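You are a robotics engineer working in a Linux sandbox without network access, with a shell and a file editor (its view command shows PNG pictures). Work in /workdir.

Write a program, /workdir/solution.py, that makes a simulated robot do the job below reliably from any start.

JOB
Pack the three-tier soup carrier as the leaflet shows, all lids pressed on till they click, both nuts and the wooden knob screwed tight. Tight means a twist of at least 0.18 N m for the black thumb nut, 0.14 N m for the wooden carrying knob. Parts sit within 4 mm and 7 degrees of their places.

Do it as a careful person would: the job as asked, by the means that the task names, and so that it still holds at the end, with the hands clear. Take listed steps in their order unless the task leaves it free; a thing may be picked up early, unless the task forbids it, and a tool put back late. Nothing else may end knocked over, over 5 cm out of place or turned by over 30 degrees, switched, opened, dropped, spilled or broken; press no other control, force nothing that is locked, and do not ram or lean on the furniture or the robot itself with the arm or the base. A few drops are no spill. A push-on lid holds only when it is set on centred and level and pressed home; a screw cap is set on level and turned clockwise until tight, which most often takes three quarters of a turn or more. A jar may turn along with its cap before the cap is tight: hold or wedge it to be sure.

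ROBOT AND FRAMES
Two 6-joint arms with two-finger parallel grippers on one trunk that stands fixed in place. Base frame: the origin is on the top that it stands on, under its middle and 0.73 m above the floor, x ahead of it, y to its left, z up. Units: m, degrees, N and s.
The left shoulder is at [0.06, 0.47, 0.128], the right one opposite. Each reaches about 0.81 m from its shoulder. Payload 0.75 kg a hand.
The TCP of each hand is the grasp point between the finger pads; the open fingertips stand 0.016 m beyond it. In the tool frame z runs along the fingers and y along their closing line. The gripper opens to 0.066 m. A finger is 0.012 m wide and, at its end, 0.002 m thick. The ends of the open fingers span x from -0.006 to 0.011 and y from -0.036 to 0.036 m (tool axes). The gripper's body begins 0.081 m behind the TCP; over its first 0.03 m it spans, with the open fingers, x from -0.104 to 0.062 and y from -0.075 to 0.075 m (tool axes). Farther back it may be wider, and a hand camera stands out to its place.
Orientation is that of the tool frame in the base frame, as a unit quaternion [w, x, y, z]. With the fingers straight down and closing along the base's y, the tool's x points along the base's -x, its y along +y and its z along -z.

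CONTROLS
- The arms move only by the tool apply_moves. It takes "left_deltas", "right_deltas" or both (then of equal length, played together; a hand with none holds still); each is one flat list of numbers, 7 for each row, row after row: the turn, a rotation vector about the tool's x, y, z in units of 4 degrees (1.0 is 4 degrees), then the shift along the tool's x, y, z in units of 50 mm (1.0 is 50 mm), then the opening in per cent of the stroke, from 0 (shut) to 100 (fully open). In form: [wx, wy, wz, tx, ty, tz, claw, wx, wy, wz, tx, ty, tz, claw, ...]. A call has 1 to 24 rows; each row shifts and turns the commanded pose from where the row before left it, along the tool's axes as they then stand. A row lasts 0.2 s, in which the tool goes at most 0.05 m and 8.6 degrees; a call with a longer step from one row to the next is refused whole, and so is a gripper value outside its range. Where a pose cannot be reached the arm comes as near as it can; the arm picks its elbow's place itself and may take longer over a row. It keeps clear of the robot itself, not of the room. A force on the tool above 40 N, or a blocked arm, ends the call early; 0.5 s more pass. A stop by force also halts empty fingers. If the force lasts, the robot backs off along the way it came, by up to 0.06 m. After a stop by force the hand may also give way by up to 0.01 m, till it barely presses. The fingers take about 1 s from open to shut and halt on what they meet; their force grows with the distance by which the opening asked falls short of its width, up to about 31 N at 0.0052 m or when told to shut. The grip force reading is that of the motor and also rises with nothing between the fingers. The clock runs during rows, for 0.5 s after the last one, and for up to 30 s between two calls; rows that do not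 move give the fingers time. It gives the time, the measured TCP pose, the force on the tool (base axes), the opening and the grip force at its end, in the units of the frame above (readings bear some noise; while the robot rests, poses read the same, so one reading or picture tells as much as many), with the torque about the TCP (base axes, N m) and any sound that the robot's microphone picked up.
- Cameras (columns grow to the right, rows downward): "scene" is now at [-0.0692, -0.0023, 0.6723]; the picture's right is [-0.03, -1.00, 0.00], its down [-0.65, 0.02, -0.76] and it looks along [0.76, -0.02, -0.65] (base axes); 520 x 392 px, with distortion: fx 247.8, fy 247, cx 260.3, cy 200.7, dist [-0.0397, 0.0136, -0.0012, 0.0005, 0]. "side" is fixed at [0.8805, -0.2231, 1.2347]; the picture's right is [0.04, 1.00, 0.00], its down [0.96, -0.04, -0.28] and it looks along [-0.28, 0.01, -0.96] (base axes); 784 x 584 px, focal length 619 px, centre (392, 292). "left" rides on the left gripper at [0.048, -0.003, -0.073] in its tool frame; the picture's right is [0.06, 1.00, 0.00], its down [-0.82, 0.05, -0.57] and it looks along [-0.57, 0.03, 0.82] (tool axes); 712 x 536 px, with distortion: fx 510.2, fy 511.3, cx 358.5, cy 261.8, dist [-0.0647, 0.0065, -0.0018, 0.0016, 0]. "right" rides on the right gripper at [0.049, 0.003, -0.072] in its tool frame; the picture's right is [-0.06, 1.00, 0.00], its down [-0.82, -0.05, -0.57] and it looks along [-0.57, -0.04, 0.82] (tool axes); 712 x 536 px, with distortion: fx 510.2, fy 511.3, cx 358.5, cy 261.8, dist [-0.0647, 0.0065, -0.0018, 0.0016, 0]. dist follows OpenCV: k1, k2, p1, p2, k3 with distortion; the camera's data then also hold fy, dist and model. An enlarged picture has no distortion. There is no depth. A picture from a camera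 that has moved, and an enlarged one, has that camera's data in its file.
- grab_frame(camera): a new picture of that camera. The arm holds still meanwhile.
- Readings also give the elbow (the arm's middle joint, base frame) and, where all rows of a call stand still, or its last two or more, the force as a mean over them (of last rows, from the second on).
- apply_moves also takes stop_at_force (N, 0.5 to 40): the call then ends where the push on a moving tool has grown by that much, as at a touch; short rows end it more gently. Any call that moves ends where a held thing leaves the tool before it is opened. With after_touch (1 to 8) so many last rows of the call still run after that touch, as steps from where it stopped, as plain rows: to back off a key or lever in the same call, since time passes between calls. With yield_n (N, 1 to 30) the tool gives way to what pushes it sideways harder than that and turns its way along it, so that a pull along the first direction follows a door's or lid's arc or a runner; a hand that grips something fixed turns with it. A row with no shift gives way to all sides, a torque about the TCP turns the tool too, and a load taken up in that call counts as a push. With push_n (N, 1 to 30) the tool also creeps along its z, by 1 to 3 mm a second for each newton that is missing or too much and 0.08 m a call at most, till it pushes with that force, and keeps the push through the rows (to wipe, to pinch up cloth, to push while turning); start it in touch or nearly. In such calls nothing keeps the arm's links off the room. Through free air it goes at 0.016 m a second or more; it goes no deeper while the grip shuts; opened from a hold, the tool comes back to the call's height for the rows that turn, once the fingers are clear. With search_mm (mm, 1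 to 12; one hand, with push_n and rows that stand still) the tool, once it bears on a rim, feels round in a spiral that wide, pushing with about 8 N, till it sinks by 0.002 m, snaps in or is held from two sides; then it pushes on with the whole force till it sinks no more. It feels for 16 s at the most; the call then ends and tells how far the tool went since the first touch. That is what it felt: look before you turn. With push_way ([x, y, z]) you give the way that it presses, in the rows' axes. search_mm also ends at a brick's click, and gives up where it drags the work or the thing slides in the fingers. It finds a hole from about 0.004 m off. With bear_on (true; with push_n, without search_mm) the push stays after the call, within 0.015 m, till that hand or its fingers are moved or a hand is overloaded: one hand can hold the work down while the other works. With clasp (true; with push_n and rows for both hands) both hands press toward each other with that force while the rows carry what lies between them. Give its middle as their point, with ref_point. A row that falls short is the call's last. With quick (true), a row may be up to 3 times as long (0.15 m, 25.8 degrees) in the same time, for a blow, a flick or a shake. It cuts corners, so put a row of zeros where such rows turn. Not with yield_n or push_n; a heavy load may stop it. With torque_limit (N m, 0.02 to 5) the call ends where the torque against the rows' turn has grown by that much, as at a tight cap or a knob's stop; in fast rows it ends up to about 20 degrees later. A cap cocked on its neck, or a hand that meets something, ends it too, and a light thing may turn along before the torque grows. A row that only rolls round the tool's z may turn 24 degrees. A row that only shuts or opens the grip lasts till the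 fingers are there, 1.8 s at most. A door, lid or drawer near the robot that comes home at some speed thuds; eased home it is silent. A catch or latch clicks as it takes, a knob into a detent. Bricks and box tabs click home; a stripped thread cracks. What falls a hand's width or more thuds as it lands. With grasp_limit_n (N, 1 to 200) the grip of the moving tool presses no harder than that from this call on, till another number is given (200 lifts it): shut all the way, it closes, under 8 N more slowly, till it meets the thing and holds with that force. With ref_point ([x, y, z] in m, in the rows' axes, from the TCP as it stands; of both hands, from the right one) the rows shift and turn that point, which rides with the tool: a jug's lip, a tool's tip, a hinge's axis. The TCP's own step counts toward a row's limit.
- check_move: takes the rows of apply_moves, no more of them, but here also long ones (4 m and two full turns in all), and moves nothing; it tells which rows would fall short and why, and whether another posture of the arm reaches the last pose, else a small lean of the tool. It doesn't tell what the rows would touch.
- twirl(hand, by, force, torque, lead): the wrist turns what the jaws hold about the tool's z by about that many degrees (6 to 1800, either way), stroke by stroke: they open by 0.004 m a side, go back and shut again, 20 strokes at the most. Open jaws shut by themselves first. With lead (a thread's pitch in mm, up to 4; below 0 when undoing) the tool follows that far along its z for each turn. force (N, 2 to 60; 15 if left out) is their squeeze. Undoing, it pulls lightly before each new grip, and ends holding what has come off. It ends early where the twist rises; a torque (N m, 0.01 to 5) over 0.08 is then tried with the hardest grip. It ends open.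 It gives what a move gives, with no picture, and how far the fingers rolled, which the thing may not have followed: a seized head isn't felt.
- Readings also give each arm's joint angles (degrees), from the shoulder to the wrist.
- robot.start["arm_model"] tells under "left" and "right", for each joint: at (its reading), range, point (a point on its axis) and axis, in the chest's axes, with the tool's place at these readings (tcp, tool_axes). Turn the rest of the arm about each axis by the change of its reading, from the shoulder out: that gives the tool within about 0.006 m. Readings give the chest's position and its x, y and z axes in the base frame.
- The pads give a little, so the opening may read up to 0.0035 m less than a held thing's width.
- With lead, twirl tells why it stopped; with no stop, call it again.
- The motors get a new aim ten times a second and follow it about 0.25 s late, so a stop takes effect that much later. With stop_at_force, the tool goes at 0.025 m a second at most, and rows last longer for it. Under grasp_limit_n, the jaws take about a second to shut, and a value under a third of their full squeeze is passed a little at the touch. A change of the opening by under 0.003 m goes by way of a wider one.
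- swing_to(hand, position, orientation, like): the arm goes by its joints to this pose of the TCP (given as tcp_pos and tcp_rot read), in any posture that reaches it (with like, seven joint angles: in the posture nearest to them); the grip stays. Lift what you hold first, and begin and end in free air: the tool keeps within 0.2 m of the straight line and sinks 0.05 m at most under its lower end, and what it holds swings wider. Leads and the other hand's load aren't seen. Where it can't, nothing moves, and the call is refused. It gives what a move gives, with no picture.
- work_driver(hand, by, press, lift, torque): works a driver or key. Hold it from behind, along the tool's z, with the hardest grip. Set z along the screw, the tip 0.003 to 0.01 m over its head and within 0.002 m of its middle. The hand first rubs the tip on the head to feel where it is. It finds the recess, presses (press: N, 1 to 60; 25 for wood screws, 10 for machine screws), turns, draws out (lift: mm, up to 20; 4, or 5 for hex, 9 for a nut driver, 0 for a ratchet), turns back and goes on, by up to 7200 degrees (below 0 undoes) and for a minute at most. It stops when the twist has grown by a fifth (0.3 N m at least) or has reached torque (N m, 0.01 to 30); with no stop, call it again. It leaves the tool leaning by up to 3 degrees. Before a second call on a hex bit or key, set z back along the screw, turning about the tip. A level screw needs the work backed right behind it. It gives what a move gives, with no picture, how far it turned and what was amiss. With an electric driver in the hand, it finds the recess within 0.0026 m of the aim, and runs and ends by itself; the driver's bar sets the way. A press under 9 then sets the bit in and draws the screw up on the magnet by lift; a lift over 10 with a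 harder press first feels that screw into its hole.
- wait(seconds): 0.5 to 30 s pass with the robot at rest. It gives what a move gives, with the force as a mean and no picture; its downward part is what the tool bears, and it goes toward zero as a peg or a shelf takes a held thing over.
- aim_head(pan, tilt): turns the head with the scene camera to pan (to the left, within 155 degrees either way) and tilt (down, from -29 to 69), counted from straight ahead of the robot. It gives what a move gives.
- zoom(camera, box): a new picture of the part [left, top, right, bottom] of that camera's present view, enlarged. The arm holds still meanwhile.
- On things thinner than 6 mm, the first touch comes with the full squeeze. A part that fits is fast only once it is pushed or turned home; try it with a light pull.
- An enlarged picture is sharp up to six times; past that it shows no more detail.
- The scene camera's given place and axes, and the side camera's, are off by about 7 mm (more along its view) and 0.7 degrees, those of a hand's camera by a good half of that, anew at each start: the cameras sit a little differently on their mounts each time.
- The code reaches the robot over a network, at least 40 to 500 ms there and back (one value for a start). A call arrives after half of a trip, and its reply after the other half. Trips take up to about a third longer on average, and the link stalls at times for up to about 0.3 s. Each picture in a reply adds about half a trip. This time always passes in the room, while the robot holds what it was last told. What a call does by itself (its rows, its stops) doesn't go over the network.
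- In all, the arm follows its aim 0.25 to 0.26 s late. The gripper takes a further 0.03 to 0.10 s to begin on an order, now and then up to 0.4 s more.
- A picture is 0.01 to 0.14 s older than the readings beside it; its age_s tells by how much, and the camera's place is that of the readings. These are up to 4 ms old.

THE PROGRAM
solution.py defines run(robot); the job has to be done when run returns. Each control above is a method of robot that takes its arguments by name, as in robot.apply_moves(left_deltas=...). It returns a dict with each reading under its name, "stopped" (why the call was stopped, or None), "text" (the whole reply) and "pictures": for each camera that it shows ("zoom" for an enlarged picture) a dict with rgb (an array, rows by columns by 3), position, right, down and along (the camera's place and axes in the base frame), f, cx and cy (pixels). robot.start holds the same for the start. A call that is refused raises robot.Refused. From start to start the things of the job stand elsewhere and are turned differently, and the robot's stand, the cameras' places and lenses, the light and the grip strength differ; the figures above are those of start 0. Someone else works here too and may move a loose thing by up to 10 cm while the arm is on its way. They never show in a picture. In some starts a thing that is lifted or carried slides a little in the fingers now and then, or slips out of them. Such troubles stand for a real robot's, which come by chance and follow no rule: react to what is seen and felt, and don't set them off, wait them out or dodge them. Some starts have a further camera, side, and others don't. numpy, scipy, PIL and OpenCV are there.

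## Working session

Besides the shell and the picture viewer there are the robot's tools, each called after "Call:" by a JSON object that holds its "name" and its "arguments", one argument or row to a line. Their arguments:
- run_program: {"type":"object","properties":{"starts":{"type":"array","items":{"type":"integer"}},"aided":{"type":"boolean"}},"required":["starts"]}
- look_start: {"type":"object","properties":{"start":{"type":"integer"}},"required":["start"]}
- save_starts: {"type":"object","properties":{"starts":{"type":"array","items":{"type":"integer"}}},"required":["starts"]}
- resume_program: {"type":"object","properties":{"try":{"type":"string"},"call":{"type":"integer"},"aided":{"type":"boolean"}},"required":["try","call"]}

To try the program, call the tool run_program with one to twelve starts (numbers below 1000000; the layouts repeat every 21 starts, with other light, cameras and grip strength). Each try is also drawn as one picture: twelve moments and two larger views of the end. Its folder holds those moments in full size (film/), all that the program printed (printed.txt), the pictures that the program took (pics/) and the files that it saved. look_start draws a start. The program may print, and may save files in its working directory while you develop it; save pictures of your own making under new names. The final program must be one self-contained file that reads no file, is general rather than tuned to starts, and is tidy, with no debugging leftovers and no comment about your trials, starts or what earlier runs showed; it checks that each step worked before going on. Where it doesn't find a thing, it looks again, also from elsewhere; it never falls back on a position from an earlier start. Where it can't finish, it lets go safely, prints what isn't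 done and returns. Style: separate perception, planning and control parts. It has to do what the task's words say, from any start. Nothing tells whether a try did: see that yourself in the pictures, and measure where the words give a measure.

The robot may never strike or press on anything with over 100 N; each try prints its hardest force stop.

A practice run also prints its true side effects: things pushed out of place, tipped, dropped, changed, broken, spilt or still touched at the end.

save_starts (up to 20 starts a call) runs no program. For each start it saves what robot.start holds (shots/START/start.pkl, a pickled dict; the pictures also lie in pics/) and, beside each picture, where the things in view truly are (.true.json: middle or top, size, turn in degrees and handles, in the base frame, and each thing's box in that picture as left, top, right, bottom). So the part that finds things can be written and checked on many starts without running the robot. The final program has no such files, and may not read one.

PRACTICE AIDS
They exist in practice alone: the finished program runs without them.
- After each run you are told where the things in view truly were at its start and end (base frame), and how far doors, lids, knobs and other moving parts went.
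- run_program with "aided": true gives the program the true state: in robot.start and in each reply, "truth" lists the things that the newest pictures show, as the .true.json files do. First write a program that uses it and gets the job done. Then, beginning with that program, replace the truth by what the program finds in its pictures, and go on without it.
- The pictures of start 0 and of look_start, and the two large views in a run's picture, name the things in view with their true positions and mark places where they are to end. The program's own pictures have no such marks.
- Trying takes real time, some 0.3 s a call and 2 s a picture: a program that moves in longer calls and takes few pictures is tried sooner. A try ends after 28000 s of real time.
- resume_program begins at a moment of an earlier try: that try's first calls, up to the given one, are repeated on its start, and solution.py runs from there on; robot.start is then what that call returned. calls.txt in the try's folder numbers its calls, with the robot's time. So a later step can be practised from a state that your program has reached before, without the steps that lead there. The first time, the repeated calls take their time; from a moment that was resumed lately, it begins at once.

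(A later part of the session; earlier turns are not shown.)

```bash
cd /workdir && cat solution.py && ls runs | tail -15 && wc -l src/*.py && cat dev/harness.py
```

```text
import sys;sys.path.insert(0,'/workdir/dev')
from harness import *
def run(robot):
    main(robot)
034_start34
034_start35
035_start24
036_start23
036_start27
036_start28
036_start29
036_start30
036_start31
036_start32
036_start38
036_start41
036_start42
036_start54
036_start56
   318 src/a_geometry.py
   112 src/b_kinematics.py
   117 src/c_parts.py
   339 src/d_vision.py
   212 src/e_belief.py
   297 src/f_world.py
   186 src/g_paths.py
   527 src/h_grips.py
   210 src/i_control.py
   163 src/j_looking.py
   379 src/k_skills.py
   133 src/l_job.py
  2993 total
"""Dev wrapper: logging to log.txt, overlays in ov/, checkpoints for resume."""
import os;os.environ['OMP_NUM_THREADS']=os.environ['OPENBLAS_NUM_THREADS']='1'
import sys,pickle,time,re,glob,shutil,traceback
if os.path.basename(os.getcwd())!='workdir' and not os.path.exists('src'): shutil.copytree('/workdir/src','src',ignore=shutil.ignore_patterns('__pycache__'))
sys.path.insert(0,os.path.abspath('src'));sys.dont_write_bytecode=True
from l_job import *
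import c_parts,l_job,k_skills,h_grips,j_looking
cv2.setNumThreads(1);np.set_printoptions(precision=1,suppress=True,linewidth=200,floatmode='fixed')
class S: n=0;clock=0;log=None;robot=None;job=None;last=None;cams={}
UN=np.repeat([MM,DEG],3)
def f1(v): return '['+' '.join('%.1f'%x for x in np.ravel(v))+']'
def log(*a):
    if S.log is None: S.log=open('log.txt','w',buffering=1)
    print(S.n,'%.0fs'%S.clock,*[f1(x) if isinstance(x,np.ndarray) else x for x in a],file=S.log)
class Spy:
    def __init__(s,r): s.r=r;s.start=r.start;s.Refused=r.Refused
    def __getattr__(s,name):
        def f(**a):
            S.n+=1
            try: r=getattr(s.r,name)(**a)
            except s.Refused as e: log('REFUSED',name,e);raise
            S.last=r
            if 'clock' in r:
                S.clock=r['clock']
                ex=[x for x in r['text'].split('\n') if not re.match(r'(clock|left_|right_|chest|head pan|left joints allow|right joints allow|stops so far)',x) and 'mean' not in x]
                if ex: log('TEXT',name,ex)
            return r
        return f
class P(pickle.Pickler):
    def persistent_id(s,o):
        if isinstance(o,Kind): return next((k for k,v in vars(c_parts).items() if v is o),'sq%f'%(2*o.shape.high[1]))
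        if isinstance(o,Spy): return 'robot'
        if isinstance(o,(Patch,Shape)): return 'none'
class U(pickle.Unpickler):
    def persistent_load(s,k): return S.robot if k=='robot' else None if k=='none' else squashed(ROLL,float(k[2:])) if k[:2]=='sq' else getattr(c_parts,k)
def mark(job,name):
    S.unables=0
    if 'clock' not in S.last: job.worker.driver.call('wait',seconds=.5)
    os.makedirs('ck',exist_ok=True);P(open(f'ck/{S.n}_{S.clock:.1f}_{name}.pkl','wb')).dump(job);log('MARK',name,'cpu',round(time.process_time()))
    if name=='surveyed': P(open('world.pkl','wb')).dump(job.world);log('missing',[t.name for t in job.world.things if not t.found])
def wrapm(cls,name,before=None,after=None):
    o=getattr(cls,name)
    def f(*a,**k):
        c=before and before(*a,**k)
        r=o(*a,**k)
        if after: after(c,r,*a,**k)
        return r
    setattr(cls,name,f)
def overlay(W,v,fits):
    im=v.rgb[...,::-1].copy();p=Patch.__new__(Patch);p.view,p.pose,p.rgb,p.f,p.centre=v,v.pose,v.rgb,v.f,v.centre
    for t,f in fits.items():
        px=p.outline(f.kind.shape,t.pose if f.good else getattr(f,'pose',t.pose),f.things[v],4)[1]
        for x,y in np.rint(px).astype(int): im[y,x]=(0,255,0) if f.good else (0,0,255)
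    os.makedirs('ov',exist_ok=True);cv2.imwrite(f'ov/{S.n}.jpg',im,[cv2.IMWRITE_JPEG_QUALITY,92,cv2.IMWRITE_JPEG_SAMPLING_FACTOR,cv2.IMWRITE_JPEG_SAMPLING_FACTOR_444])
def obs(c,fits,W,v,things,sought=None):
    if getattr(S,'target',None) not in fits: return
    f=fits[S.target];bad=[f'{t.name} q{g.quality:.2f} v{g.seen:.2f} s{g.surprise:.0f}' for t,g in fits.items() if t is not S.target and not g.good and g.seen>.3]
    log('    see',v.camera.name,S.target.name,'ok' if f.good else 'faint' if f.passable else 'BAD',f'q{f.quality:.2f} v{f.seen:.2f} s{f.surprise:.1f}',f.change/UN,f'+{sum(g.good for g in fits.values())-f.good}',*bad);overlay(W,v,fits)
wrapm(World,'observe',None,obs)
wrapm(Looker,'look',lambda s,t,*a,**k:setattr(S,'target',t),lambda *a,**k:setattr(S,'target',None))
wrapm(Driver,'settle',lambda s,h,tool,pts,*a,**k:(S.n,(apply(h.arm.pose,pts)-apply(tool,pts)).mean(0)/MM),lambda c,r,s,h,tool,pts,*a,**k:log('    settle',S.n-c[0],c[1],'->',(apply(h.arm.pose,pts)-apply(tool,pts)).mean(0)/MM) if S.n>c[0] else 0)
wrapm(Driver,'sink',lambda s,h,d:apply(h.arm.pose,PAD),lambda c,r,s,h,d:log('    sink %.1f'%(d/MM),(apply(h.arm.pose,PAD)-c)/MM,'F',np.array(s.reading[h.side+'_ft_force'])))
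wrapm(Driver,'set_fingers',None,lambda c,r,s,hs,o,*a,**k:o or log('    fingers',np.array([h.arm.opening/MM for h in hs])))
def gdesc(g): return 'pitch %.0f at %s'%(np.arctan2(-g.tool[2,0],-g.tool[2,2])/DEG,f1(g.tool[:3,3]/MM))
wrapm(Worker,'take',lambda s,m:log('MOVE',m.thing.name,s.hands[m.arm].side,gdesc(m.grip),'cost %.1f/%.1f'%(m.take.cost,m.cost),m.thing.pose[:3,3]/MM,'tilt %.0f'%(tilt_of(m.thing.pose)/DEG),'->',m.goal[:3,3]/MM,'SEAT' if m.last else 'rest'))
wrapm(Worker,'pass_gate',None,lambda c,r,s,h,g,*a:log('  gate',r,difference(h.held.pose,nearest_likeness(h.held.kind,g.pose,h.held.pose))/UN))
wrapm(Driver,'relax',lambda s,hs:[log('    force',np.array(s.reading[h.side+'_ft_force']),'z %.1f'%(h.arm.pose[2,3]/MM)) for h in hs])
wrapm(Driver,'push',None,lambda c,r,s,h,f:log('    push',f,apply(h.arm.pose,TIP)/MM,'F',np.array(s.reading[h.side+'_ft_force'])))
wrapm(Worker,'approach',None,lambda c,r,s,t:log('FASTEN',t.name,r[0].side,gdesc(r[1]),'cost %.1f'%r[2].cost,t.pose[:3,3]/MM))
wrapm(Worker,'stroke',None,lambda c,r,s,h,t,g,tool,span,*e:log('  stroke',np.array(span)/DEG,e[0],'%.2f'%e[1],'-> %.0f'%(r[0]/DEG),r[1],t.relative[:3,3]/MM,s.world.of(FRAME)[0].pose[:2,3]/MM))
wrapm(Job,'fill',None,lambda c,r,j,s,k:s.part.found and s.part.parent is s.base and log('SEAT',s.kind.name,r,difference(s.part.pose,nearest_likeness(s.kind,s.pose,s.part.pose))/UN))
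wrapm(Worker,'let_go',lambda s,h,place,base=None:log('    letgo',(h.held.pose-place)[:3,3]/MM,'tilt %.0f'%(tilt_of(h.held.pose)/DEG)))
wrapm(Looker,'find_again',lambda s,t:log('FIND',t.name,t.last_spot/MM),lambda c,r,s,t:log('FOUND',t.name,t.pose[:3,3]/MM,'tilt %.0f'%(tilt_of(t.pose)/DEG)))
k_skills.print=l_job.print=log
def rec_(c,r,s,aims,**k):
    with open('servo.pkl','ab') as f:
        for h in aims: pickle.dump(dict(n=S.n,t0=c[1],t=S.clock,side=h.side,q0=c[0][h][0],aim0=c[0][h][1],aims=np.array(aims[h]),q=h.arm.q,tau=h.arm.chain.weight_torques(h.arm.q,h.arm.load),who=[x.name for x in traceback.extract_stack()[-6:-1]],opt=k,ft=np.r_[s.reading[h.side+'_ft_force'],s.reading[h.side+'_ft_torque']]),f)
oi=Unable.__init__
def ui(s,*a):
    oi(s,*a)
    if any(f.name in ('go_to_any','passing_trouble') for f in traceback.extract_stack()): return
    log('UNABLE',*a,[f.name for f in traceback.extract_stack()[-5:-1]]);S.unables=getattr(S,'unables',0)+1
    if S.unables>getattr(S,'most',99): raise KeyError('too many')
Unable.__init__=ui
for m,nm in (('find_things','surveyed'),('set_up','carried'),('complete','done')): wrapm(Job,m,None,lambda c,r,j,*a,nm=nm:S.nomark or mark(j,nm))
S.nomark=False
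wrapm(Job,'set_up',None,lambda c,r,j:log('STATION',j.plan.station[:2,3]/MM,'%.0f'%(yaw_of(j.plan.station)/DEG),'max trouble %.1f'%max(j.plan.troubles)))
def go_on(job):
    if not job.plan: job.set_up()
    done=list(job.seats)
    for n,seat in enumerate(leaflet_seats(job.frame)):
        if n<len(done): seat.part=done[n].part
        else: job.complete(seat)
def load(robot):
    S.robot=Spy(robot);S.last=robot.start;S.clock=robot.start['clock']
    for f in sorted(glob.glob('/workdir/runs/*/ck/*.pkl'),key=lambda f:(round(abs(float(os.path.basename(f).split('_')[1])-S.clock),1),-os.path.getmtime(f)))[:6]:
        job=U(open(f,'rb')).load();r=job.worker.driver.reading
        if max(norm(np.subtract(r[h+'_tcp_pos'],robot.start[h+'_tcp_pos'])) for h in SIDES)<.003:
            S.n=int(os.path.basename(f).split('_')[0]);S.job=job;[vars(c).setdefault('sums',.01*np.eye(6,7)) for c in job.world.cameras.values()];log('resumed',f);return job
    raise Exception('no checkpoint')
def main(robot,resume=None):
    S.most=1 if robot.start['clock']>1 else 5
    try:
        if robot.start['clock']>1: job=load(robot);(resume or go_on)(job)
        else: S.robot=Spy(robot);S.job=Job(S.robot);S.job.run();S.job.worker.stand_clear();log('FINISHED');print('finished')
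    except Exception: log(traceback.format_exc()[-900:]);print(traceback.format_exc()[-100:])
```

Call:
{"name": "run_program", "arguments": {
  "starts": [44,48,52,77,59,36,37,39,40,45,47,55]
}}

```text
start 44: the program ran to its end; ended at 2024 s after 1334 calls; force stops 0; side effects: none; picture: runs/037_start44/film.png
truly, at the start (base frame, m): carrier frame middle [0.42, -0.007, 0.093], turned -165.0 degrees; blue tin middle [0.37, -0.437, 0.034], turned -88.0 degrees; green tin middle [0.604, -0.408, 0.034], turned -60.0 degrees; red soup tin middle [0.321, 0.367, 0.034], turned 57.0 degrees; mini roll middle [0.237, -0.258, 0.015], turned 40.0 degrees; mini roll middle [0.389, -0.315, 0.024], turned -89.0 degrees; mini roll middle [0.529, -0.247, 0.024], turned 54.0 degrees; mini roll middle [0.459, -0.251, 0.024], turned 125.0 degrees; chutney pot middle [0.613, -0.228, 0.024], turned -132.0 degrees; oil phial middle [0.619, 0.19, 0.028], turned -131.0 degrees; chutney pot middle [0.441, -0.158, 0.024], turned -178.0 degrees; oil phial middle [0.509, 0.393, 0.028], turned 168.0 degrees; carrier yoke middle [0.415, 0.155, 0.026], turned -180.0 degrees; carrier spoon middle [0.491, 0.23, 0.083], turned 90.0 degrees; chutney lid middle [0.583, 0.058, 0.008], turned -91.0 degrees; chutney lid middle [0.63, -0.07, 0.008], turned -169.0 degrees
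truly, at the end (base frame, m): carrier frame middle [0.385, -0.042, 0.093], turned 141.0 degrees; blue tin middle [0.384, -0.043, 0.033], turned 141.0 degrees; green tin middle [0.385, -0.044, 0.079], turned -39.0 degrees; red soup tin middle [0.385, -0.044, 0.125], turned 141.0 degrees; mini roll middle [0.353, -0.046, 0.027], turned 55.0 degrees; mini roll middle [0.382, -0.01, 0.027], turned 176.0 degrees; mini roll middle [0.418, -0.039, 0.027], turned -44.0 degrees; mini roll middle [0.389, -0.079, 0.027], turned -118.0 degrees; chutney pot middle [0.406, -0.063, 0.072], turned 173.0 degrees; oil phial middle [0.409, -0.014, 0.077], turned 131.0 degrees; chutney pot middle [0.363, -0.027, 0.072], turned -171.0 degrees; oil phial middle [0.361, -0.074, 0.077], turned 51.0 degrees; carrier yoke middle [0.384, -0.041, 0.179], turned 141.0 degrees; carrier spoon middle [0.432, 0.015, 0.082], turned 141.0 degrees; chutney lid middle [0.363, -0.027, 0.083], turned -69.0 degrees; chutney lid middle [0.406, -0.063, 0.083], turned 167.0 degrees
finished

start 48: the program ran to its end; ended at 2218 s after 1339 calls; force stops 0; side effects: none; picture: runs/037_start48/film.png
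truly, at the start (base frame, m): carrier frame middle [0.415, -0.015, 0.093], turned -4.0 degrees; blue tin middle [0.342, -0.394, 0.034], turned -128.0 degrees; green tin middle [0.557, -0.437, 0.034], turned -171.0 degrees; red soup tin middle [0.38, 0.437, 0.034], turned -175.0 degrees; mini roll middle [0.672, -0.154, 0.015], turned 122.0 degrees; mini roll middle [0.567, -0.007, 0.015], turned -84.0 degrees; mini roll middle [0.633, -0.042, 0.015], turned -127.0 degrees; mini roll middle [0.414, -0.154, 0.024], turned 90.0 degrees; chutney pot middle [0.575, 0.068, 0.015], turned -32.0 degrees; oil phial middle [0.608, 0.474, 0.028], turned 8.0 degrees; chutney pot middle [0.653, -0.32, 0.019], turned 92.0 degrees; oil phial middle [0.331, 0.275, 0.028], turned 88.0 degrees; carrier yoke middle [0.41, 0.175, 0.026], turned -179.0 degrees; carrier spoon middle [0.485, 0.251, 0.083], turned 91.0 degrees; chutney lid middle [0.431, -0.22, 0.017], turned -109.0 degrees; chutney lid middle [0.53, -0.183, 0.017], turned -165.0 degrees
truly, at the end (base frame, m): carrier frame middle [0.38, -0.034, 0.093], turned -34.0 degrees; blue tin middle [0.38, -0.034, 0.033], turned 146.0 degrees; green tin middle [0.379, -0.035, 0.079], turned -34.0 degrees; red soup tin middle [0.378, -0.034, 0.125], turned -34.0 degrees; mini roll middle [0.386, -0.069, 0.027], turned -65.0 degrees; mini roll middle [0.373, 0.0, 0.027], turned -94.0 degrees; mini roll middle [0.413, -0.03, 0.027], turned 149.0 degrees; mini roll middle [0.346, -0.041, 0.027], turned 148.0 degrees; chutney pot middle [0.403, -0.052, 0.072], turned -35.0 degrees; oil phial middle [0.401, -0.001, 0.077], turned -43.0 degrees; chutney pot middle [0.356, -0.02, 0.072], turned -152.0 degrees; oil phial middle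 [0.357, -0.067, 0.077], turned 115.0 degrees; carrier yoke middle [0.379, -0.033, 0.179], turned 147.0 degrees; carrier spoon middle [0.558, 0.069, 0.002], turned -29.0 degrees; chutney lid middle [0.356, -0.02, 0.083], turned -4.0 degrees; chutney lid middle [0.403, -0.052, 0.083], turned 116.0 degrees
('too many')
                                       ^^^^^^^^^^^^^^^^^^^^^^^^^^
KeyError: 'too many'

start 52: the program ran to its end; ended at 1659 s after 1268 calls; force stops 0; side effects: none; picture: runs/037_start52/film.png
truly, at the start (base frame, m): carrier frame middle [0.519, -0.05, 0.093], turned -5.0 degrees; blue tin middle [0.447, -0.468, 0.034], turned 41.0 degrees; green tin middle [0.65, -0.496, 0.034], turned 177.0 degrees; red soup tin middle [0.391, 0.34, 0.034], turned -100.0 degrees; mini roll middle [0.391, -0.211, 0.024], turned 166.0 degrees; mini roll middle [0.383, -0.027, 0.015], turned 36.0 degrees; mini roll middle [0.467, -0.208, 0.024], turned 176.0 degrees; mini roll middle [0.247, -0.32, 0.015], turned 23.0 degrees; chutney pot middle [0.581, -0.289, 0.024], turned -27.0 degrees; oil phial middle [0.367, -0.093, 0.019], turned 141.0 degrees; chutney pot middle [0.705, -0.321, 0.021], turned 75.0 degrees; oil phial middle [0.373, 0.213, 0.028], turned 84.0 degrees; carrier yoke middle [0.465, 0.105, 0.026], turned -180.0 degrees; carrier spoon middle [0.541, 0.18, 0.083], turned 90.0 degrees; chutney lid middle [0.677, -0.009, 0.008], turned 106.0 degrees; chutney lid middle [0.676, -0.248, 0.017], turned 143.0 degrees
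truly, at the end (base frame, m): carrier frame middle [0.407, -0.018, 0.093], turned -35.0 degrees; blue tin middle [0.407, -0.019, 0.033], turned -34.0 degrees; green tin middle [0.406, -0.019, 0.079], turned 146.0 degrees; red soup tin middle [0.406, -0.018, 0.125], turned -35.0 degrees; mini roll middle [0.414, -0.053, 0.027], turned 91.0 degrees; mini roll middle [0.399, 0.015, 0.027], turned -1.0 degrees; mini roll middle [0.442, -0.011, 0.027], turned 55.0 degrees; mini roll middle [0.372, -0.025, 0.027], turned -84.0 degrees; chutney pot middle [0.383, -0.004, 0.072], turned 87.0 degrees; oil phial middle [0.428, 0.014, 0.077], turned 77.0 degrees; chutney pot middle [0.428, -0.035, 0.072], turned 5.0 degrees; oil phial middle [0.385, -0.052, 0.077], turned -12.0 degrees; carrier yoke middle [0.407, -0.019, 0.179], turned 145.0 degrees; carrier spoon middle [0.541, 0.18, 0.083], turned 90.0 degrees; chutney lid middle [0.428, -0.035, 0.083], turned 61.0 degrees; chutney lid middle [0.383, -0.004, 0.083], turned -101.0 degrees
ersist
    raise trouble or Unable("it does not come right")
g_paths.Unable: it does not come right

start 77: the program ran to its end; ended at 1589 s after 769 calls; force stops 0; side effects: none; picture: runs/037_start77/film.png
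truly, at the start (base frame, m): carrier frame middle [0.46, 0.05, 0.093], turned 90.0 degrees; blue tin middle [0.395, -0.31, 0.034], turned 90.0 degrees; green tin middle [0.615, -0.296, 0.034], turned 90.0 degrees; red soup tin middle [0.448, 0.473, 0.034], turned -87.0 degrees; mini roll middle [0.191, -0.207, 0.015], turned 72.0 degrees; mini roll middle [0.435, -0.146, 0.024], turned -167.0 degrees; mini roll middle [0.329, -0.003, 0.015], turned 48.0 degrees; mini roll middle [0.282, -0.254, 0.015], turned -55.0 degrees; chutney pot middle [0.512, -0.088, 0.024], turned -43.0 degrees; oil phial middle [0.318, 0.33, 0.028], turned 158.0 degrees; chutney pot middle [0.624, -0.041, 0.015], turned 26.0 degrees; oil phial middle [0.613, 0.118, 0.019], turned 157.0 degrees; carrier yoke middle [0.415, 0.205, 0.026], turned 180.0 degrees; carrier spoon middle [0.492, 0.28, 0.083], turned 90.0 degrees; chutney lid middle [0.526, -0.157, 0.017], turned -1.0 degrees; chutney lid middle [0.609, 0.047, 0.008], turned 132.0 degrees
truly, at the end (base frame, m): carrier frame middle [0.37, 0.084, 0.093], turned 60.0 degrees; blue tin middle [0.37, 0.083, 0.033], turned -120.0 degrees; green tin middle [0.369, 0.083, 0.079], turned -120.0 degrees; red soup tin middle [0.426, 0.586, 0.034], turned -87.0 degrees; mini roll middle [0.378, 0.048, 0.027], turned -1.0 degrees; mini roll middle [0.362, 0.119, 0.027], turned 116.0 degrees; mini roll middle [0.402, 0.092, 0.027], turned -86.0 degrees; mini roll middle [0.337, 0.073, 0.027], turned 144.0 degrees; chutney pot middle [0.356, 0.058, 0.073], turned -51.0 degrees; oil phial middle [0.296, 0.443, 0.028], turned 158.0 degrees; chutney pot middle [0.383, 0.107, 0.073], turned -167.0 degrees; oil phial middle [0.613, 0.118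, 0.019], turned 157.0 degrees; carrier yoke middle [0.393, 0.318, 0.026], turned -180.0 degrees; carrier spoon middle [0.468, 0.398, 0.083], turned 90.0 degrees; chutney lid middle [0.356, 0.058, 0.083], turned 13.0 degrees; chutney lid middle [0.522, 0.379, 0.017], turned -91.0 degrees
('too many')
                                       ^^^^^^^^^^^^^^^^^^^^^^^^^^
KeyError: 'too many'

start 59: the program ran to its end; ended at 2005 s after 1159 calls; force stops 0; side effects: none; picture: runs/037_start59/film.png
truly, at the start (base frame, m): carrier frame middle [0.46, 0.05, 0.093], turned 90.0 degrees; blue tin middle [0.359, -0.303, 0.034], turned 80.0 degrees; green tin middle [0.589, -0.329, 0.034], turned 8.0 degrees; red soup tin middle [0.29, 0.411, 0.032], turned 15.0 degrees; mini roll middle [0.43, -0.104, 0.024], turned 70.0 degrees; mini roll middle [0.331, 0.056, 0.015], turned -34.0 degrees; mini roll middle [0.667, -0.11, 0.015], turned -58.0 degrees; mini roll middle [0.516, -0.081, 0.024], turned -159.0 degrees; chutney pot middle [0.359, -0.165, 0.024], turned -15.0 degrees; oil phial middle [0.518, 0.327, 0.028], turned 127.0 degrees; chutney pot middle [0.609, 0.087, 0.015], turned -106.0 degrees; oil phial middle [0.673, 0.32, 0.019], turned -90.0 degrees; carrier yoke middle [0.411, 0.219, 0.026], turned -178.0 degrees; carrier spoon middle [0.485, 0.296, 0.083], turned 92.0 degrees; chutney lid middle [0.634, -0.015, 0.008], turned -59.0 degrees; chutney lid middle [0.607, -0.188, 0.017], turned 62.0 degrees
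truly, at the end (base frame, m): carrier frame middle [0.342, 0.062, 0.093], turned 54.0 degrees; blue tin middle [0.342, 0.063, 0.033], turned 54.0 degrees; green tin middle [0.343, 0.062, 0.079], turned 54.0 degrees; red soup tin middle [0.3, 0.394, 0.031], turned -1.0 degrees; mini roll middle [0.31, 0.06, 0.027], turned -57.0 degrees; mini roll middle [0.348, 0.03, 0.027], turned 137.0 degrees; mini roll middle [0.337, 0.098, 0.027], turned 155.0 degrees; mini roll middle [0.378, 0.068, 0.027], turned -87.0 degrees; chutney pot middle [0.327, 0.041, 0.073], turned -156.0 degrees; oil phial middle [0.384, 0.058, 0.079], turned 156.0 degrees; chutney pot middle [0.347, 0.091, 0.08], turned -39.0 degrees; oil phial middle [0.374, 0.039, 0.077], turned -75.0 degrees; carrier yoke middle [0.379, 0.172, 0.026], turned 166.0 degrees; carrier spoon middle [0.477, 0.226, 0.083], turned 76.0 degrees; chutney lid middle [0.35, 0.09, 0.089], turned 69.0 degrees; chutney lid middle [0.327, 0.041, 0.083], turned 71.0 degrees
('too many')
                                       ^^^^^^^^^^^^^^^^^^^^^^^^^^
KeyError: 'too many'

start 36: the program ran to its end; ended at 1965 s after 1343 calls; force stops 0; side effects: none; picture: runs/037_start36/film.png
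truly, at the start (base frame, m): carrier frame middle [0.468, -0.041, 0.093], turned 92.0 degrees; blue tin middle [0.326, -0.414, 0.034], turned -137.0 degrees; green tin middle [0.554, -0.429, 0.034], turned 9.0 degrees; red soup tin middle [0.325, 0.289, 0.034], turned -82.0 degrees; mini roll middle [0.345, -0.257, 0.024], turned -108.0 degrees; mini roll middle [0.333, -0.123, 0.015], turned -116.0 degrees; mini roll middle [0.332, -0.024, 0.015], turned 157.0 degrees; mini roll middle [0.646, -0.001, 0.015], turned -178.0 degrees; chutney pot middle [0.462, -0.272, 0.024], turned 10.0 degrees; oil phial middle [0.392, 0.434, 0.019], turned -117.0 degrees; chutney pot middle [0.612, -0.073, 0.015], turned 6.0 degrees; oil phial middle [0.513, 0.228, 0.028], turned 49.0 degrees; carrier yoke middle [0.415, 0.105, 0.026], turned 180.0 degrees; carrier spoon middle [0.492, 0.18, 0.083], turned 90.0 degrees; chutney lid middle [0.638, -0.238, 0.017], turned -100.0 degrees; chutney lid middle [0.458, -0.199, 0.017], turned 11.0 degrees
truly, at the end (base frame, m): carrier frame middle [0.38, -0.084, 0.093], turned 121.0 degrees; blue tin middle [0.379, -0.084, 0.033], turned 121.0 degrees; green tin middle [0.379, -0.084, 0.079], turned 121.0 degrees; red soup tin middle [0.379, -0.084, 0.125], turned -59.0 degrees; mini roll middle [0.346, -0.076, 0.027], turned -114.0 degrees; mini roll middle [0.387, -0.05, 0.027], turned 105.0 degrees; mini roll middle [0.372, -0.116, 0.027], turned 1.0 degrees; mini roll middle [0.413, -0.09, 0.027], turned 65.0 degrees; chutney pot middle [0.364, -0.061, 0.072], turned 116.0 degrees; oil phial middle [0.347, -0.103, 0.077], turned -40.0 degrees; chutney pot middle [0.393, -0.108, 0.072], turned -159.0 degrees; oil phial middle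 [0.413, -0.062, 0.077], turned 19.0 degrees; carrier yoke middle [0.379, -0.085, 0.179], turned 121.0 degrees; carrier spoon middle [0.44, -0.048, 0.082], turned 121.0 degrees; chutney lid middle [0.393, -0.108, 0.082], turned 170.0 degrees; chutney lid middle [0.364, -0.061, 0.082], turned 56.0 degrees
finished

start 37: the program ran to its end; ended at 2852 s after 1663 calls; force stops 0; side effects: none; picture: runs/037_start37/film.png
truly, at the start (base frame, m): carrier frame middle [0.413, -0.012, 0.093], turned 92.0 degrees; blue tin middle [0.381, -0.438, 0.034], turned 106.0 degrees; green tin middle [0.589, -0.391, 0.034], turned 168.0 degrees; red soup tin middle [0.409, 0.388, 0.034], turned 102.0 degrees; mini roll middle [0.428, -0.299, 0.024], turned 168.0 degrees; mini roll middle [0.417, -0.218, 0.024], turned 128.0 degrees; mini roll middle [0.273, -0.272, 0.015], turned 1.0 degrees; mini roll middle [0.517, -0.261, 0.024], turned 98.0 degrees; chutney pot middle [0.618, 0.054, 0.015], turned 151.0 degrees; oil phial middle [0.294, 0.326, 0.019], turned 35.0 degrees; chutney pot middle [0.347, -0.152, 0.024], turned -121.0 degrees; oil phial middle [0.321, 0.222, 0.028], turned -3.0 degrees; carrier yoke middle [0.391, 0.153, 0.025], turned -22.0 degrees; carrier spoon middle [0.496, 0.233, 0.083], turned 90.0 degrees; chutney lid middle [0.59, -0.223, 0.017], turned 90.0 degrees; chutney lid middle [0.588, -0.033, 0.008], turned 94.0 degrees
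truly, at the end (base frame, m): carrier frame middle [0.354, -0.036, 0.093], turned 148.0 degrees; blue tin middle [0.355, -0.035, 0.033], turned -32.0 degrees; green tin middle [0.355, -0.036, 0.079], turned 148.0 degrees; red soup tin middle [0.355, -0.036, 0.125], turned 147.0 degrees; mini roll middle [0.388, -0.027, 0.027], turned 103.0 degrees; mini roll middle [0.347, -0.001, 0.027], turned -176.0 degrees; mini roll middle [0.321, -0.045, 0.027], turned -17.0 degrees; mini roll middle [0.361, -0.069, 0.027], turned -98.0 degrees; chutney pot middle [0.379, -0.052, 0.072], turned 59.0 degrees; oil phial middle [0.333, -0.069, 0.077], turned 3.0 degrees; chutney pot middle [0.331, -0.022, 0.072], turned -47.0 degrees; oil phial middle [0.376, -0.004, 0.077], turned -1.0 degrees; carrier yoke middle [0.353, -0.036, 0.179], turned -33.0 degrees; carrier spoon middle [0.394, 0.025, 0.082], turned -32.0 degrees; chutney lid middle [0.331, -0.022, 0.082], turned -136.0 degrees; chutney lid middle [0.379, -0.052, 0.082], turned 32.0 degrees
finished

start 39: the program ran to its end; ended at 1931 s after 1228 calls; force stops 0; side effects: none; picture: runs/037_start39/film.png
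truly, at the start (base frame, m): carrier frame middle [0.46, 0.0, 0.093], turned 90.0 degrees; blue tin middle [0.401, -0.363, 0.034], turned 91.0 degrees; green tin middle [0.58, -0.462, 0.033], turned 126.0 degrees; red soup tin middle [0.354, 0.403, 0.034], turned -70.0 degrees; mini roll middle [0.24, -0.29, 0.015], turned 23.0 degrees; mini roll middle [0.627, -0.132, 0.024], turned -93.0 degrees; mini roll middle [0.332, 0.004, 0.015], turned -17.0 degrees; mini roll middle [0.406, -0.165, 0.024], turned 33.0 degrees; chutney pot middle [0.335, -0.16, 0.024], turned 89.0 degrees; oil phial middle [0.678, 0.203, 0.019], turned -11.0 degrees; chutney pot middle [0.527, -0.237, 0.024], turned -5.0 degrees; oil phial middle [0.424, 0.25, 0.028], turned -63.0 degrees; carrier yoke middle [0.415, 0.155, 0.026], turned 180.0 degrees; carrier spoon middle [0.492, 0.23, 0.083], turned 90.0 degrees; chutney lid middle [0.524, -0.141, 0.017], turned 56.0 degrees; chutney lid middle [0.598, -0.01, 0.008], turned -165.0 degrees
truly, at the end (base frame, m): carrier frame middle [0.376, -0.04, 0.093], turned 145.0 degrees; blue tin middle [0.375, -0.041, 0.033], turned -35.0 degrees; green tin middle [0.376, -0.04, 0.079], turned 145.0 degrees; red soup tin middle [0.376, -0.041, 0.125], turned -36.0 degrees; mini roll middle [0.342, -0.048, 0.027], turned -14.0 degrees; mini roll middle [0.409, -0.035, 0.027], turned -114.0 degrees; mini roll middle [0.382, -0.075, 0.027], turned 173.0 degrees; mini roll middle [0.369, -0.008, 0.027], turned -2.0 degrees; chutney pot middle [0.352, -0.025, 0.072], turned -171.0 degrees; oil phial middle [0.398, -0.009, 0.077], turned -109.0 degrees; chutney pot middle [0.398, -0.057, 0.072], turned -72.0 degrees; oil phial middle [0.353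, -0.073, 0.077], turned -84.0 degrees; carrier yoke middle [0.375, -0.04, 0.179], turned 145.0 degrees; carrier spoon middle [0.416, 0.018, 0.082], turned 145.0 degrees; chutney lid middle [0.352, -0.025, 0.083], turned -175.0 degrees; chutney lid middle [0.398, -0.057, 0.083], turned 67.0 degrees
finished

start 40: the program ran to its end; ended at 1603 s after 1095 calls; force stops 0; side effects: none; picture: runs/037_start40/film.png
truly, at the start (base frame, m): carrier frame middle [0.46, 0.0, 0.093], turned 90.0 degrees; blue tin middle [0.36, -0.44, 0.034], turned -60.0 degrees; green tin middle [0.626, -0.416, 0.034], turned 47.0 degrees; red soup tin middle [0.338, 0.388, 0.034], turned 137.0 degrees; mini roll middle [0.218, -0.256, 0.015], turned -109.0 degrees; mini roll middle [0.394, -0.292, 0.024], turned -26.0 degrees; mini roll middle [0.476, -0.129, 0.024], turned 145.0 degrees; mini roll middle [0.589, -0.098, 0.015], turned 104.0 degrees; chutney pot middle [0.661, -0.071, 0.015], turned 42.0 degrees; oil phial middle [0.326, -0.085, 0.019], turned -30.0 degrees; chutney pot middle [0.568, -0.165, 0.024], turned -30.0 degrees; oil phial middle [0.641, 0.214, 0.028], turned -58.0 degrees; carrier yoke middle [0.415, 0.155, 0.026], turned -180.0 degrees; carrier spoon middle [0.491, 0.23, 0.083], turned 90.0 degrees; chutney lid middle [0.648, -0.207, 0.016], turned -152.0 degrees; chutney lid middle [0.627, 0.074, 0.008], turned -103.0 degrees
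truly, at the end (base frame, m): carrier frame middle [0.374, -0.035, 0.093], turned 121.0 degrees; blue tin middle [0.373, -0.036, 0.033], turned 121.0 degrees; green tin middle [0.374, -0.035, 0.079], turned 121.0 degrees; red soup tin middle [0.374, -0.037, 0.125], turned -59.0 degrees; mini roll middle [0.34, -0.028, 0.027], turned -94.0 degrees; mini roll middle [0.38, -0.001, 0.027], turned -42.0 degrees; mini roll middle [0.365, -0.07, 0.027], turned -49.0 degrees; mini roll middle [0.407, -0.046, 0.027], turned 44.0 degrees; chutney pot middle [0.389, -0.06, 0.072], turned 13.0 degrees; oil phial middle [0.342, -0.055, 0.077], turned -45.0 degrees; chutney pot middle [0.36, -0.013, 0.072], turned 61.0 degrees; oil phial middle [0.408, -0.016, 0.077], turned -41.0 degrees; carrier yoke middle [0.375, -0.036, 0.179], turned 121.0 degrees; carrier spoon middle [0.435, 0.002, 0.082], turned 120.0 degrees; chutney lid middle [0.36, -0.013, 0.083], turned -3.0 degrees; chutney lid middle [0.389, -0.06, 0.083], turned -147.0 degrees
('too many')
                                       ^^^^^^^^^^^^^^^^^^^^^^^^^^
KeyError: 'too many'

start 45: the program ran to its end; ended at 2323 s after 1353 calls; force stops 0; side effects: none; picture: runs/037_start45/film.png
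truly, at the start (base frame, m): carrier frame middle [0.51, -0.05, 0.093], turned 90.0 degrees; blue tin middle [0.385, -0.475, 0.034], turned 102.0 degrees; green tin middle [0.634, -0.449, 0.034], turned -107.0 degrees; red soup tin middle [0.347, 0.279, 0.032], turned 175.0 degrees; mini roll middle [0.34, -0.316, 0.015], turned 170.0 degrees; mini roll middle [0.381, -0.181, 0.024], turned 131.0 degrees; mini roll middle [0.431, -0.33, 0.024], turned -81.0 degrees; mini roll middle [0.474, -0.205, 0.024], turned 90.0 degrees; chutney pot middle [0.54, -0.18, 0.024], turned 34.0 degrees; oil phial middle [0.387, -0.118, 0.019], turned -29.0 degrees; chutney pot middle [0.674, -0.018, 0.015], turned -67.0 degrees; oil phial middle [0.509, 0.281, 0.028], turned 9.0 degrees; carrier yoke middle [0.466, 0.113, 0.026], turned -179.0 degrees; carrier spoon middle [0.541, 0.19, 0.083], turned 91.0 degrees; chutney lid middle [0.64, -0.273, 0.017], turned 90.0 degrees; chutney lid middle [0.633, -0.192, 0.017], turned 78.0 degrees
truly, at the end (base frame, m): carrier frame middle [0.405, -0.084, 0.093], turned 120.0 degrees; blue tin middle [0.404, -0.085, 0.033], turned -60.0 degrees; green tin middle [0.404, -0.085, 0.079], turned -60.0 degrees; red soup tin middle [0.405, -0.085, 0.125], turned -60.0 degrees; mini roll middle [0.371, -0.077, 0.027], turned 122.0 degrees; mini roll middle [0.395, -0.119, 0.027], turned 158.0 degrees; mini roll middle [0.411, -0.054, 0.027], turned 144.0 degrees; mini roll middle [0.437, -0.093, 0.027], turned -95.0 degrees; chutney pot middle [0.39, -0.062, 0.072], turned 139.0 degrees; oil phial middle [0.438, -0.065, 0.077], turned -44.0 degrees; chutney pot middle [0.417, -0.11, 0.072], turned -81.0 degrees; oil phial middle [0.372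, -0.104, 0.077], turned -5.0 degrees; carrier yoke middle [0.405, -0.084, 0.179], turned 120.0 degrees; carrier spoon middle [0.467, -0.049, 0.082], turned 120.0 degrees; chutney lid middle [0.39, -0.062, 0.082], turned -165.0 degrees; chutney lid middle [0.417, -0.11, 0.082], turned -12.0 degrees
finished

start 47: the program ran to its end; ended at 2585 s after 1352 calls; force stops 0; side effects: none; picture: runs/037_start47/film.png
truly, at the start (base frame, m): carrier frame middle [0.472, -0.006, 0.093], turned 88.0 degrees; blue tin middle [0.35, -0.396, 0.034], turned -92.0 degrees; green tin middle [0.557, -0.438, 0.034], turned -9.0 degrees; red soup tin middle [0.383, 0.415, 0.034], turned -174.0 degrees; mini roll middle [0.626, -0.308, 0.024], turned 174.0 degrees; mini roll middle [0.416, -0.214, 0.024], turned -81.0 degrees; mini roll middle [0.186, -0.228, 0.015], turned 136.0 degrees; mini roll middle [0.335, -0.068, 0.015], turned 92.0 degrees; chutney pot middle [0.534, -0.227, 0.024], turned 170.0 degrees; oil phial middle [0.335, 0.02, 0.019], turned -87.0 degrees; chutney pot middle [0.619, -0.015, 0.015], turned 167.0 degrees; oil phial middle [0.404, 0.208, 0.028], turned 32.0 degrees; carrier yoke middle [0.415, 0.155, 0.026], turned 180.0 degrees; carrier spoon middle [0.492, 0.23, 0.083], turned 90.0 degrees; chutney lid middle [0.636, -0.086, 0.008], turned -161.0 degrees; chutney lid middle [0.559, -0.143, 0.017], turned -100.0 degrees
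truly, at the end (base frame, m): carrier frame middle [0.383, -0.035, 0.093], turned 143.0 degrees; blue tin middle [0.384, -0.036, 0.033], turned 143.0 degrees; green tin middle [0.384, -0.037, 0.079], turned 143.0 degrees; red soup tin middle [0.384, -0.036, 0.125], turned -37.0 degrees; mini roll middle [0.418, -0.032, 0.027], turned 168.0 degrees; mini roll middle [0.388, -0.071, 0.027], turned 152.0 degrees; mini roll middle [0.349, -0.042, 0.027], turned 172.0 degrees; mini roll middle [0.379, -0.003, 0.027], turned 24.0 degrees; chutney pot middle [0.361, -0.021, 0.072], turned -77.0 degrees; oil phial middle [0.409, -0.005, 0.077], turned -154.0 degrees; chutney pot middle [0.406, -0.055, 0.072], turned 160.0 degrees; oil phial middle [0.36, -0.067, 0.077], turned -140.0 degrees; carrier yoke middle [0.383, -0.035, 0.179], turned 143.0 degrees; carrier spoon middle [0.426, 0.021, 0.082], turned 143.0 degrees; chutney lid middle [0.406, -0.055, 0.083], turned 178.0 degrees; chutney lid middle [0.361, -0.021, 0.083], turned 13.0 degrees
finished

start 55: the program ran to its end; ended at 1857 s after 1305 calls; force stops 0; side effects: none; picture: runs/037_start55/film.png
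truly, at the start (base frame, m): carrier frame middle [0.411, -0.037, 0.093], turned -92.0 degrees; blue tin middle [0.36, -0.485, 0.034], turned -35.0 degrees; green tin middle [0.598, -0.481, 0.034], turned 170.0 degrees; red soup tin middle [0.327, 0.349, 0.034], turned -149.0 degrees; mini roll middle [0.273, -0.326, 0.015], turned 100.0 degrees; mini roll middle [0.382, -0.287, 0.024], turned -28.0 degrees; mini roll middle [0.597, -0.214, 0.024], turned 132.0 degrees; mini roll middle [0.498, -0.224, 0.024], turned 131.0 degrees; chutney pot middle [0.633, -0.07, 0.015], turned -80.0 degrees; oil phial middle [0.532, 0.196, 0.028], turned 19.0 degrees; chutney pot middle [0.625, -0.138, 0.015], turned -169.0 degrees; oil phial middle [0.246, 0.198, 0.019], turned 153.0 degrees; carrier yoke middle [0.466, 0.103, 0.026], turned 9.0 degrees; carrier spoon middle [0.492, 0.18, 0.083], turned 90.0 degrees; chutney lid middle [0.65, -0.363, 0.016], turned 0.0 degrees; chutney lid middle [0.557, -0.02, 0.008], turned 88.0 degrees
truly, at the end (base frame, m): carrier frame middle [0.391, -0.095, 0.093], turned -62.0 degrees; blue tin middle [0.392, -0.095, 0.033], turned 118.0 degrees; green tin middle [0.392, -0.096, 0.079], turned -63.0 degrees; red soup tin middle [0.392, -0.096, 0.125], turned -63.0 degrees; mini roll middle [0.359, -0.086, 0.027], turned 98.0 degrees; mini roll middle [0.4, -0.063, 0.027], turned -164.0 degrees; mini roll middle [0.425, -0.107, 0.027], turned 84.0 degrees; mini roll middle [0.382, -0.129, 0.027], turned -97.0 degrees; chutney pot middle [0.404, -0.121, 0.072], turned -141.0 degrees; oil phial middle [0.427, -0.079, 0.077], turned 17.0 degrees; chutney pot middle [0.379, -0.072, 0.072], turned -95.0 degrees; oil phial middle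 [0.357, -0.114, 0.077], turned -89.0 degrees; carrier yoke middle [0.392, -0.095, 0.179], turned -62.0 degrees; carrier spoon middle [0.322, -0.132, 0.082], turned 118.0 degrees; chutney lid middle [0.379, -0.072, 0.083], turned 87.0 degrees; chutney lid middle [0.404, -0.121, 0.083], turned -4.0 degrees
finished
```

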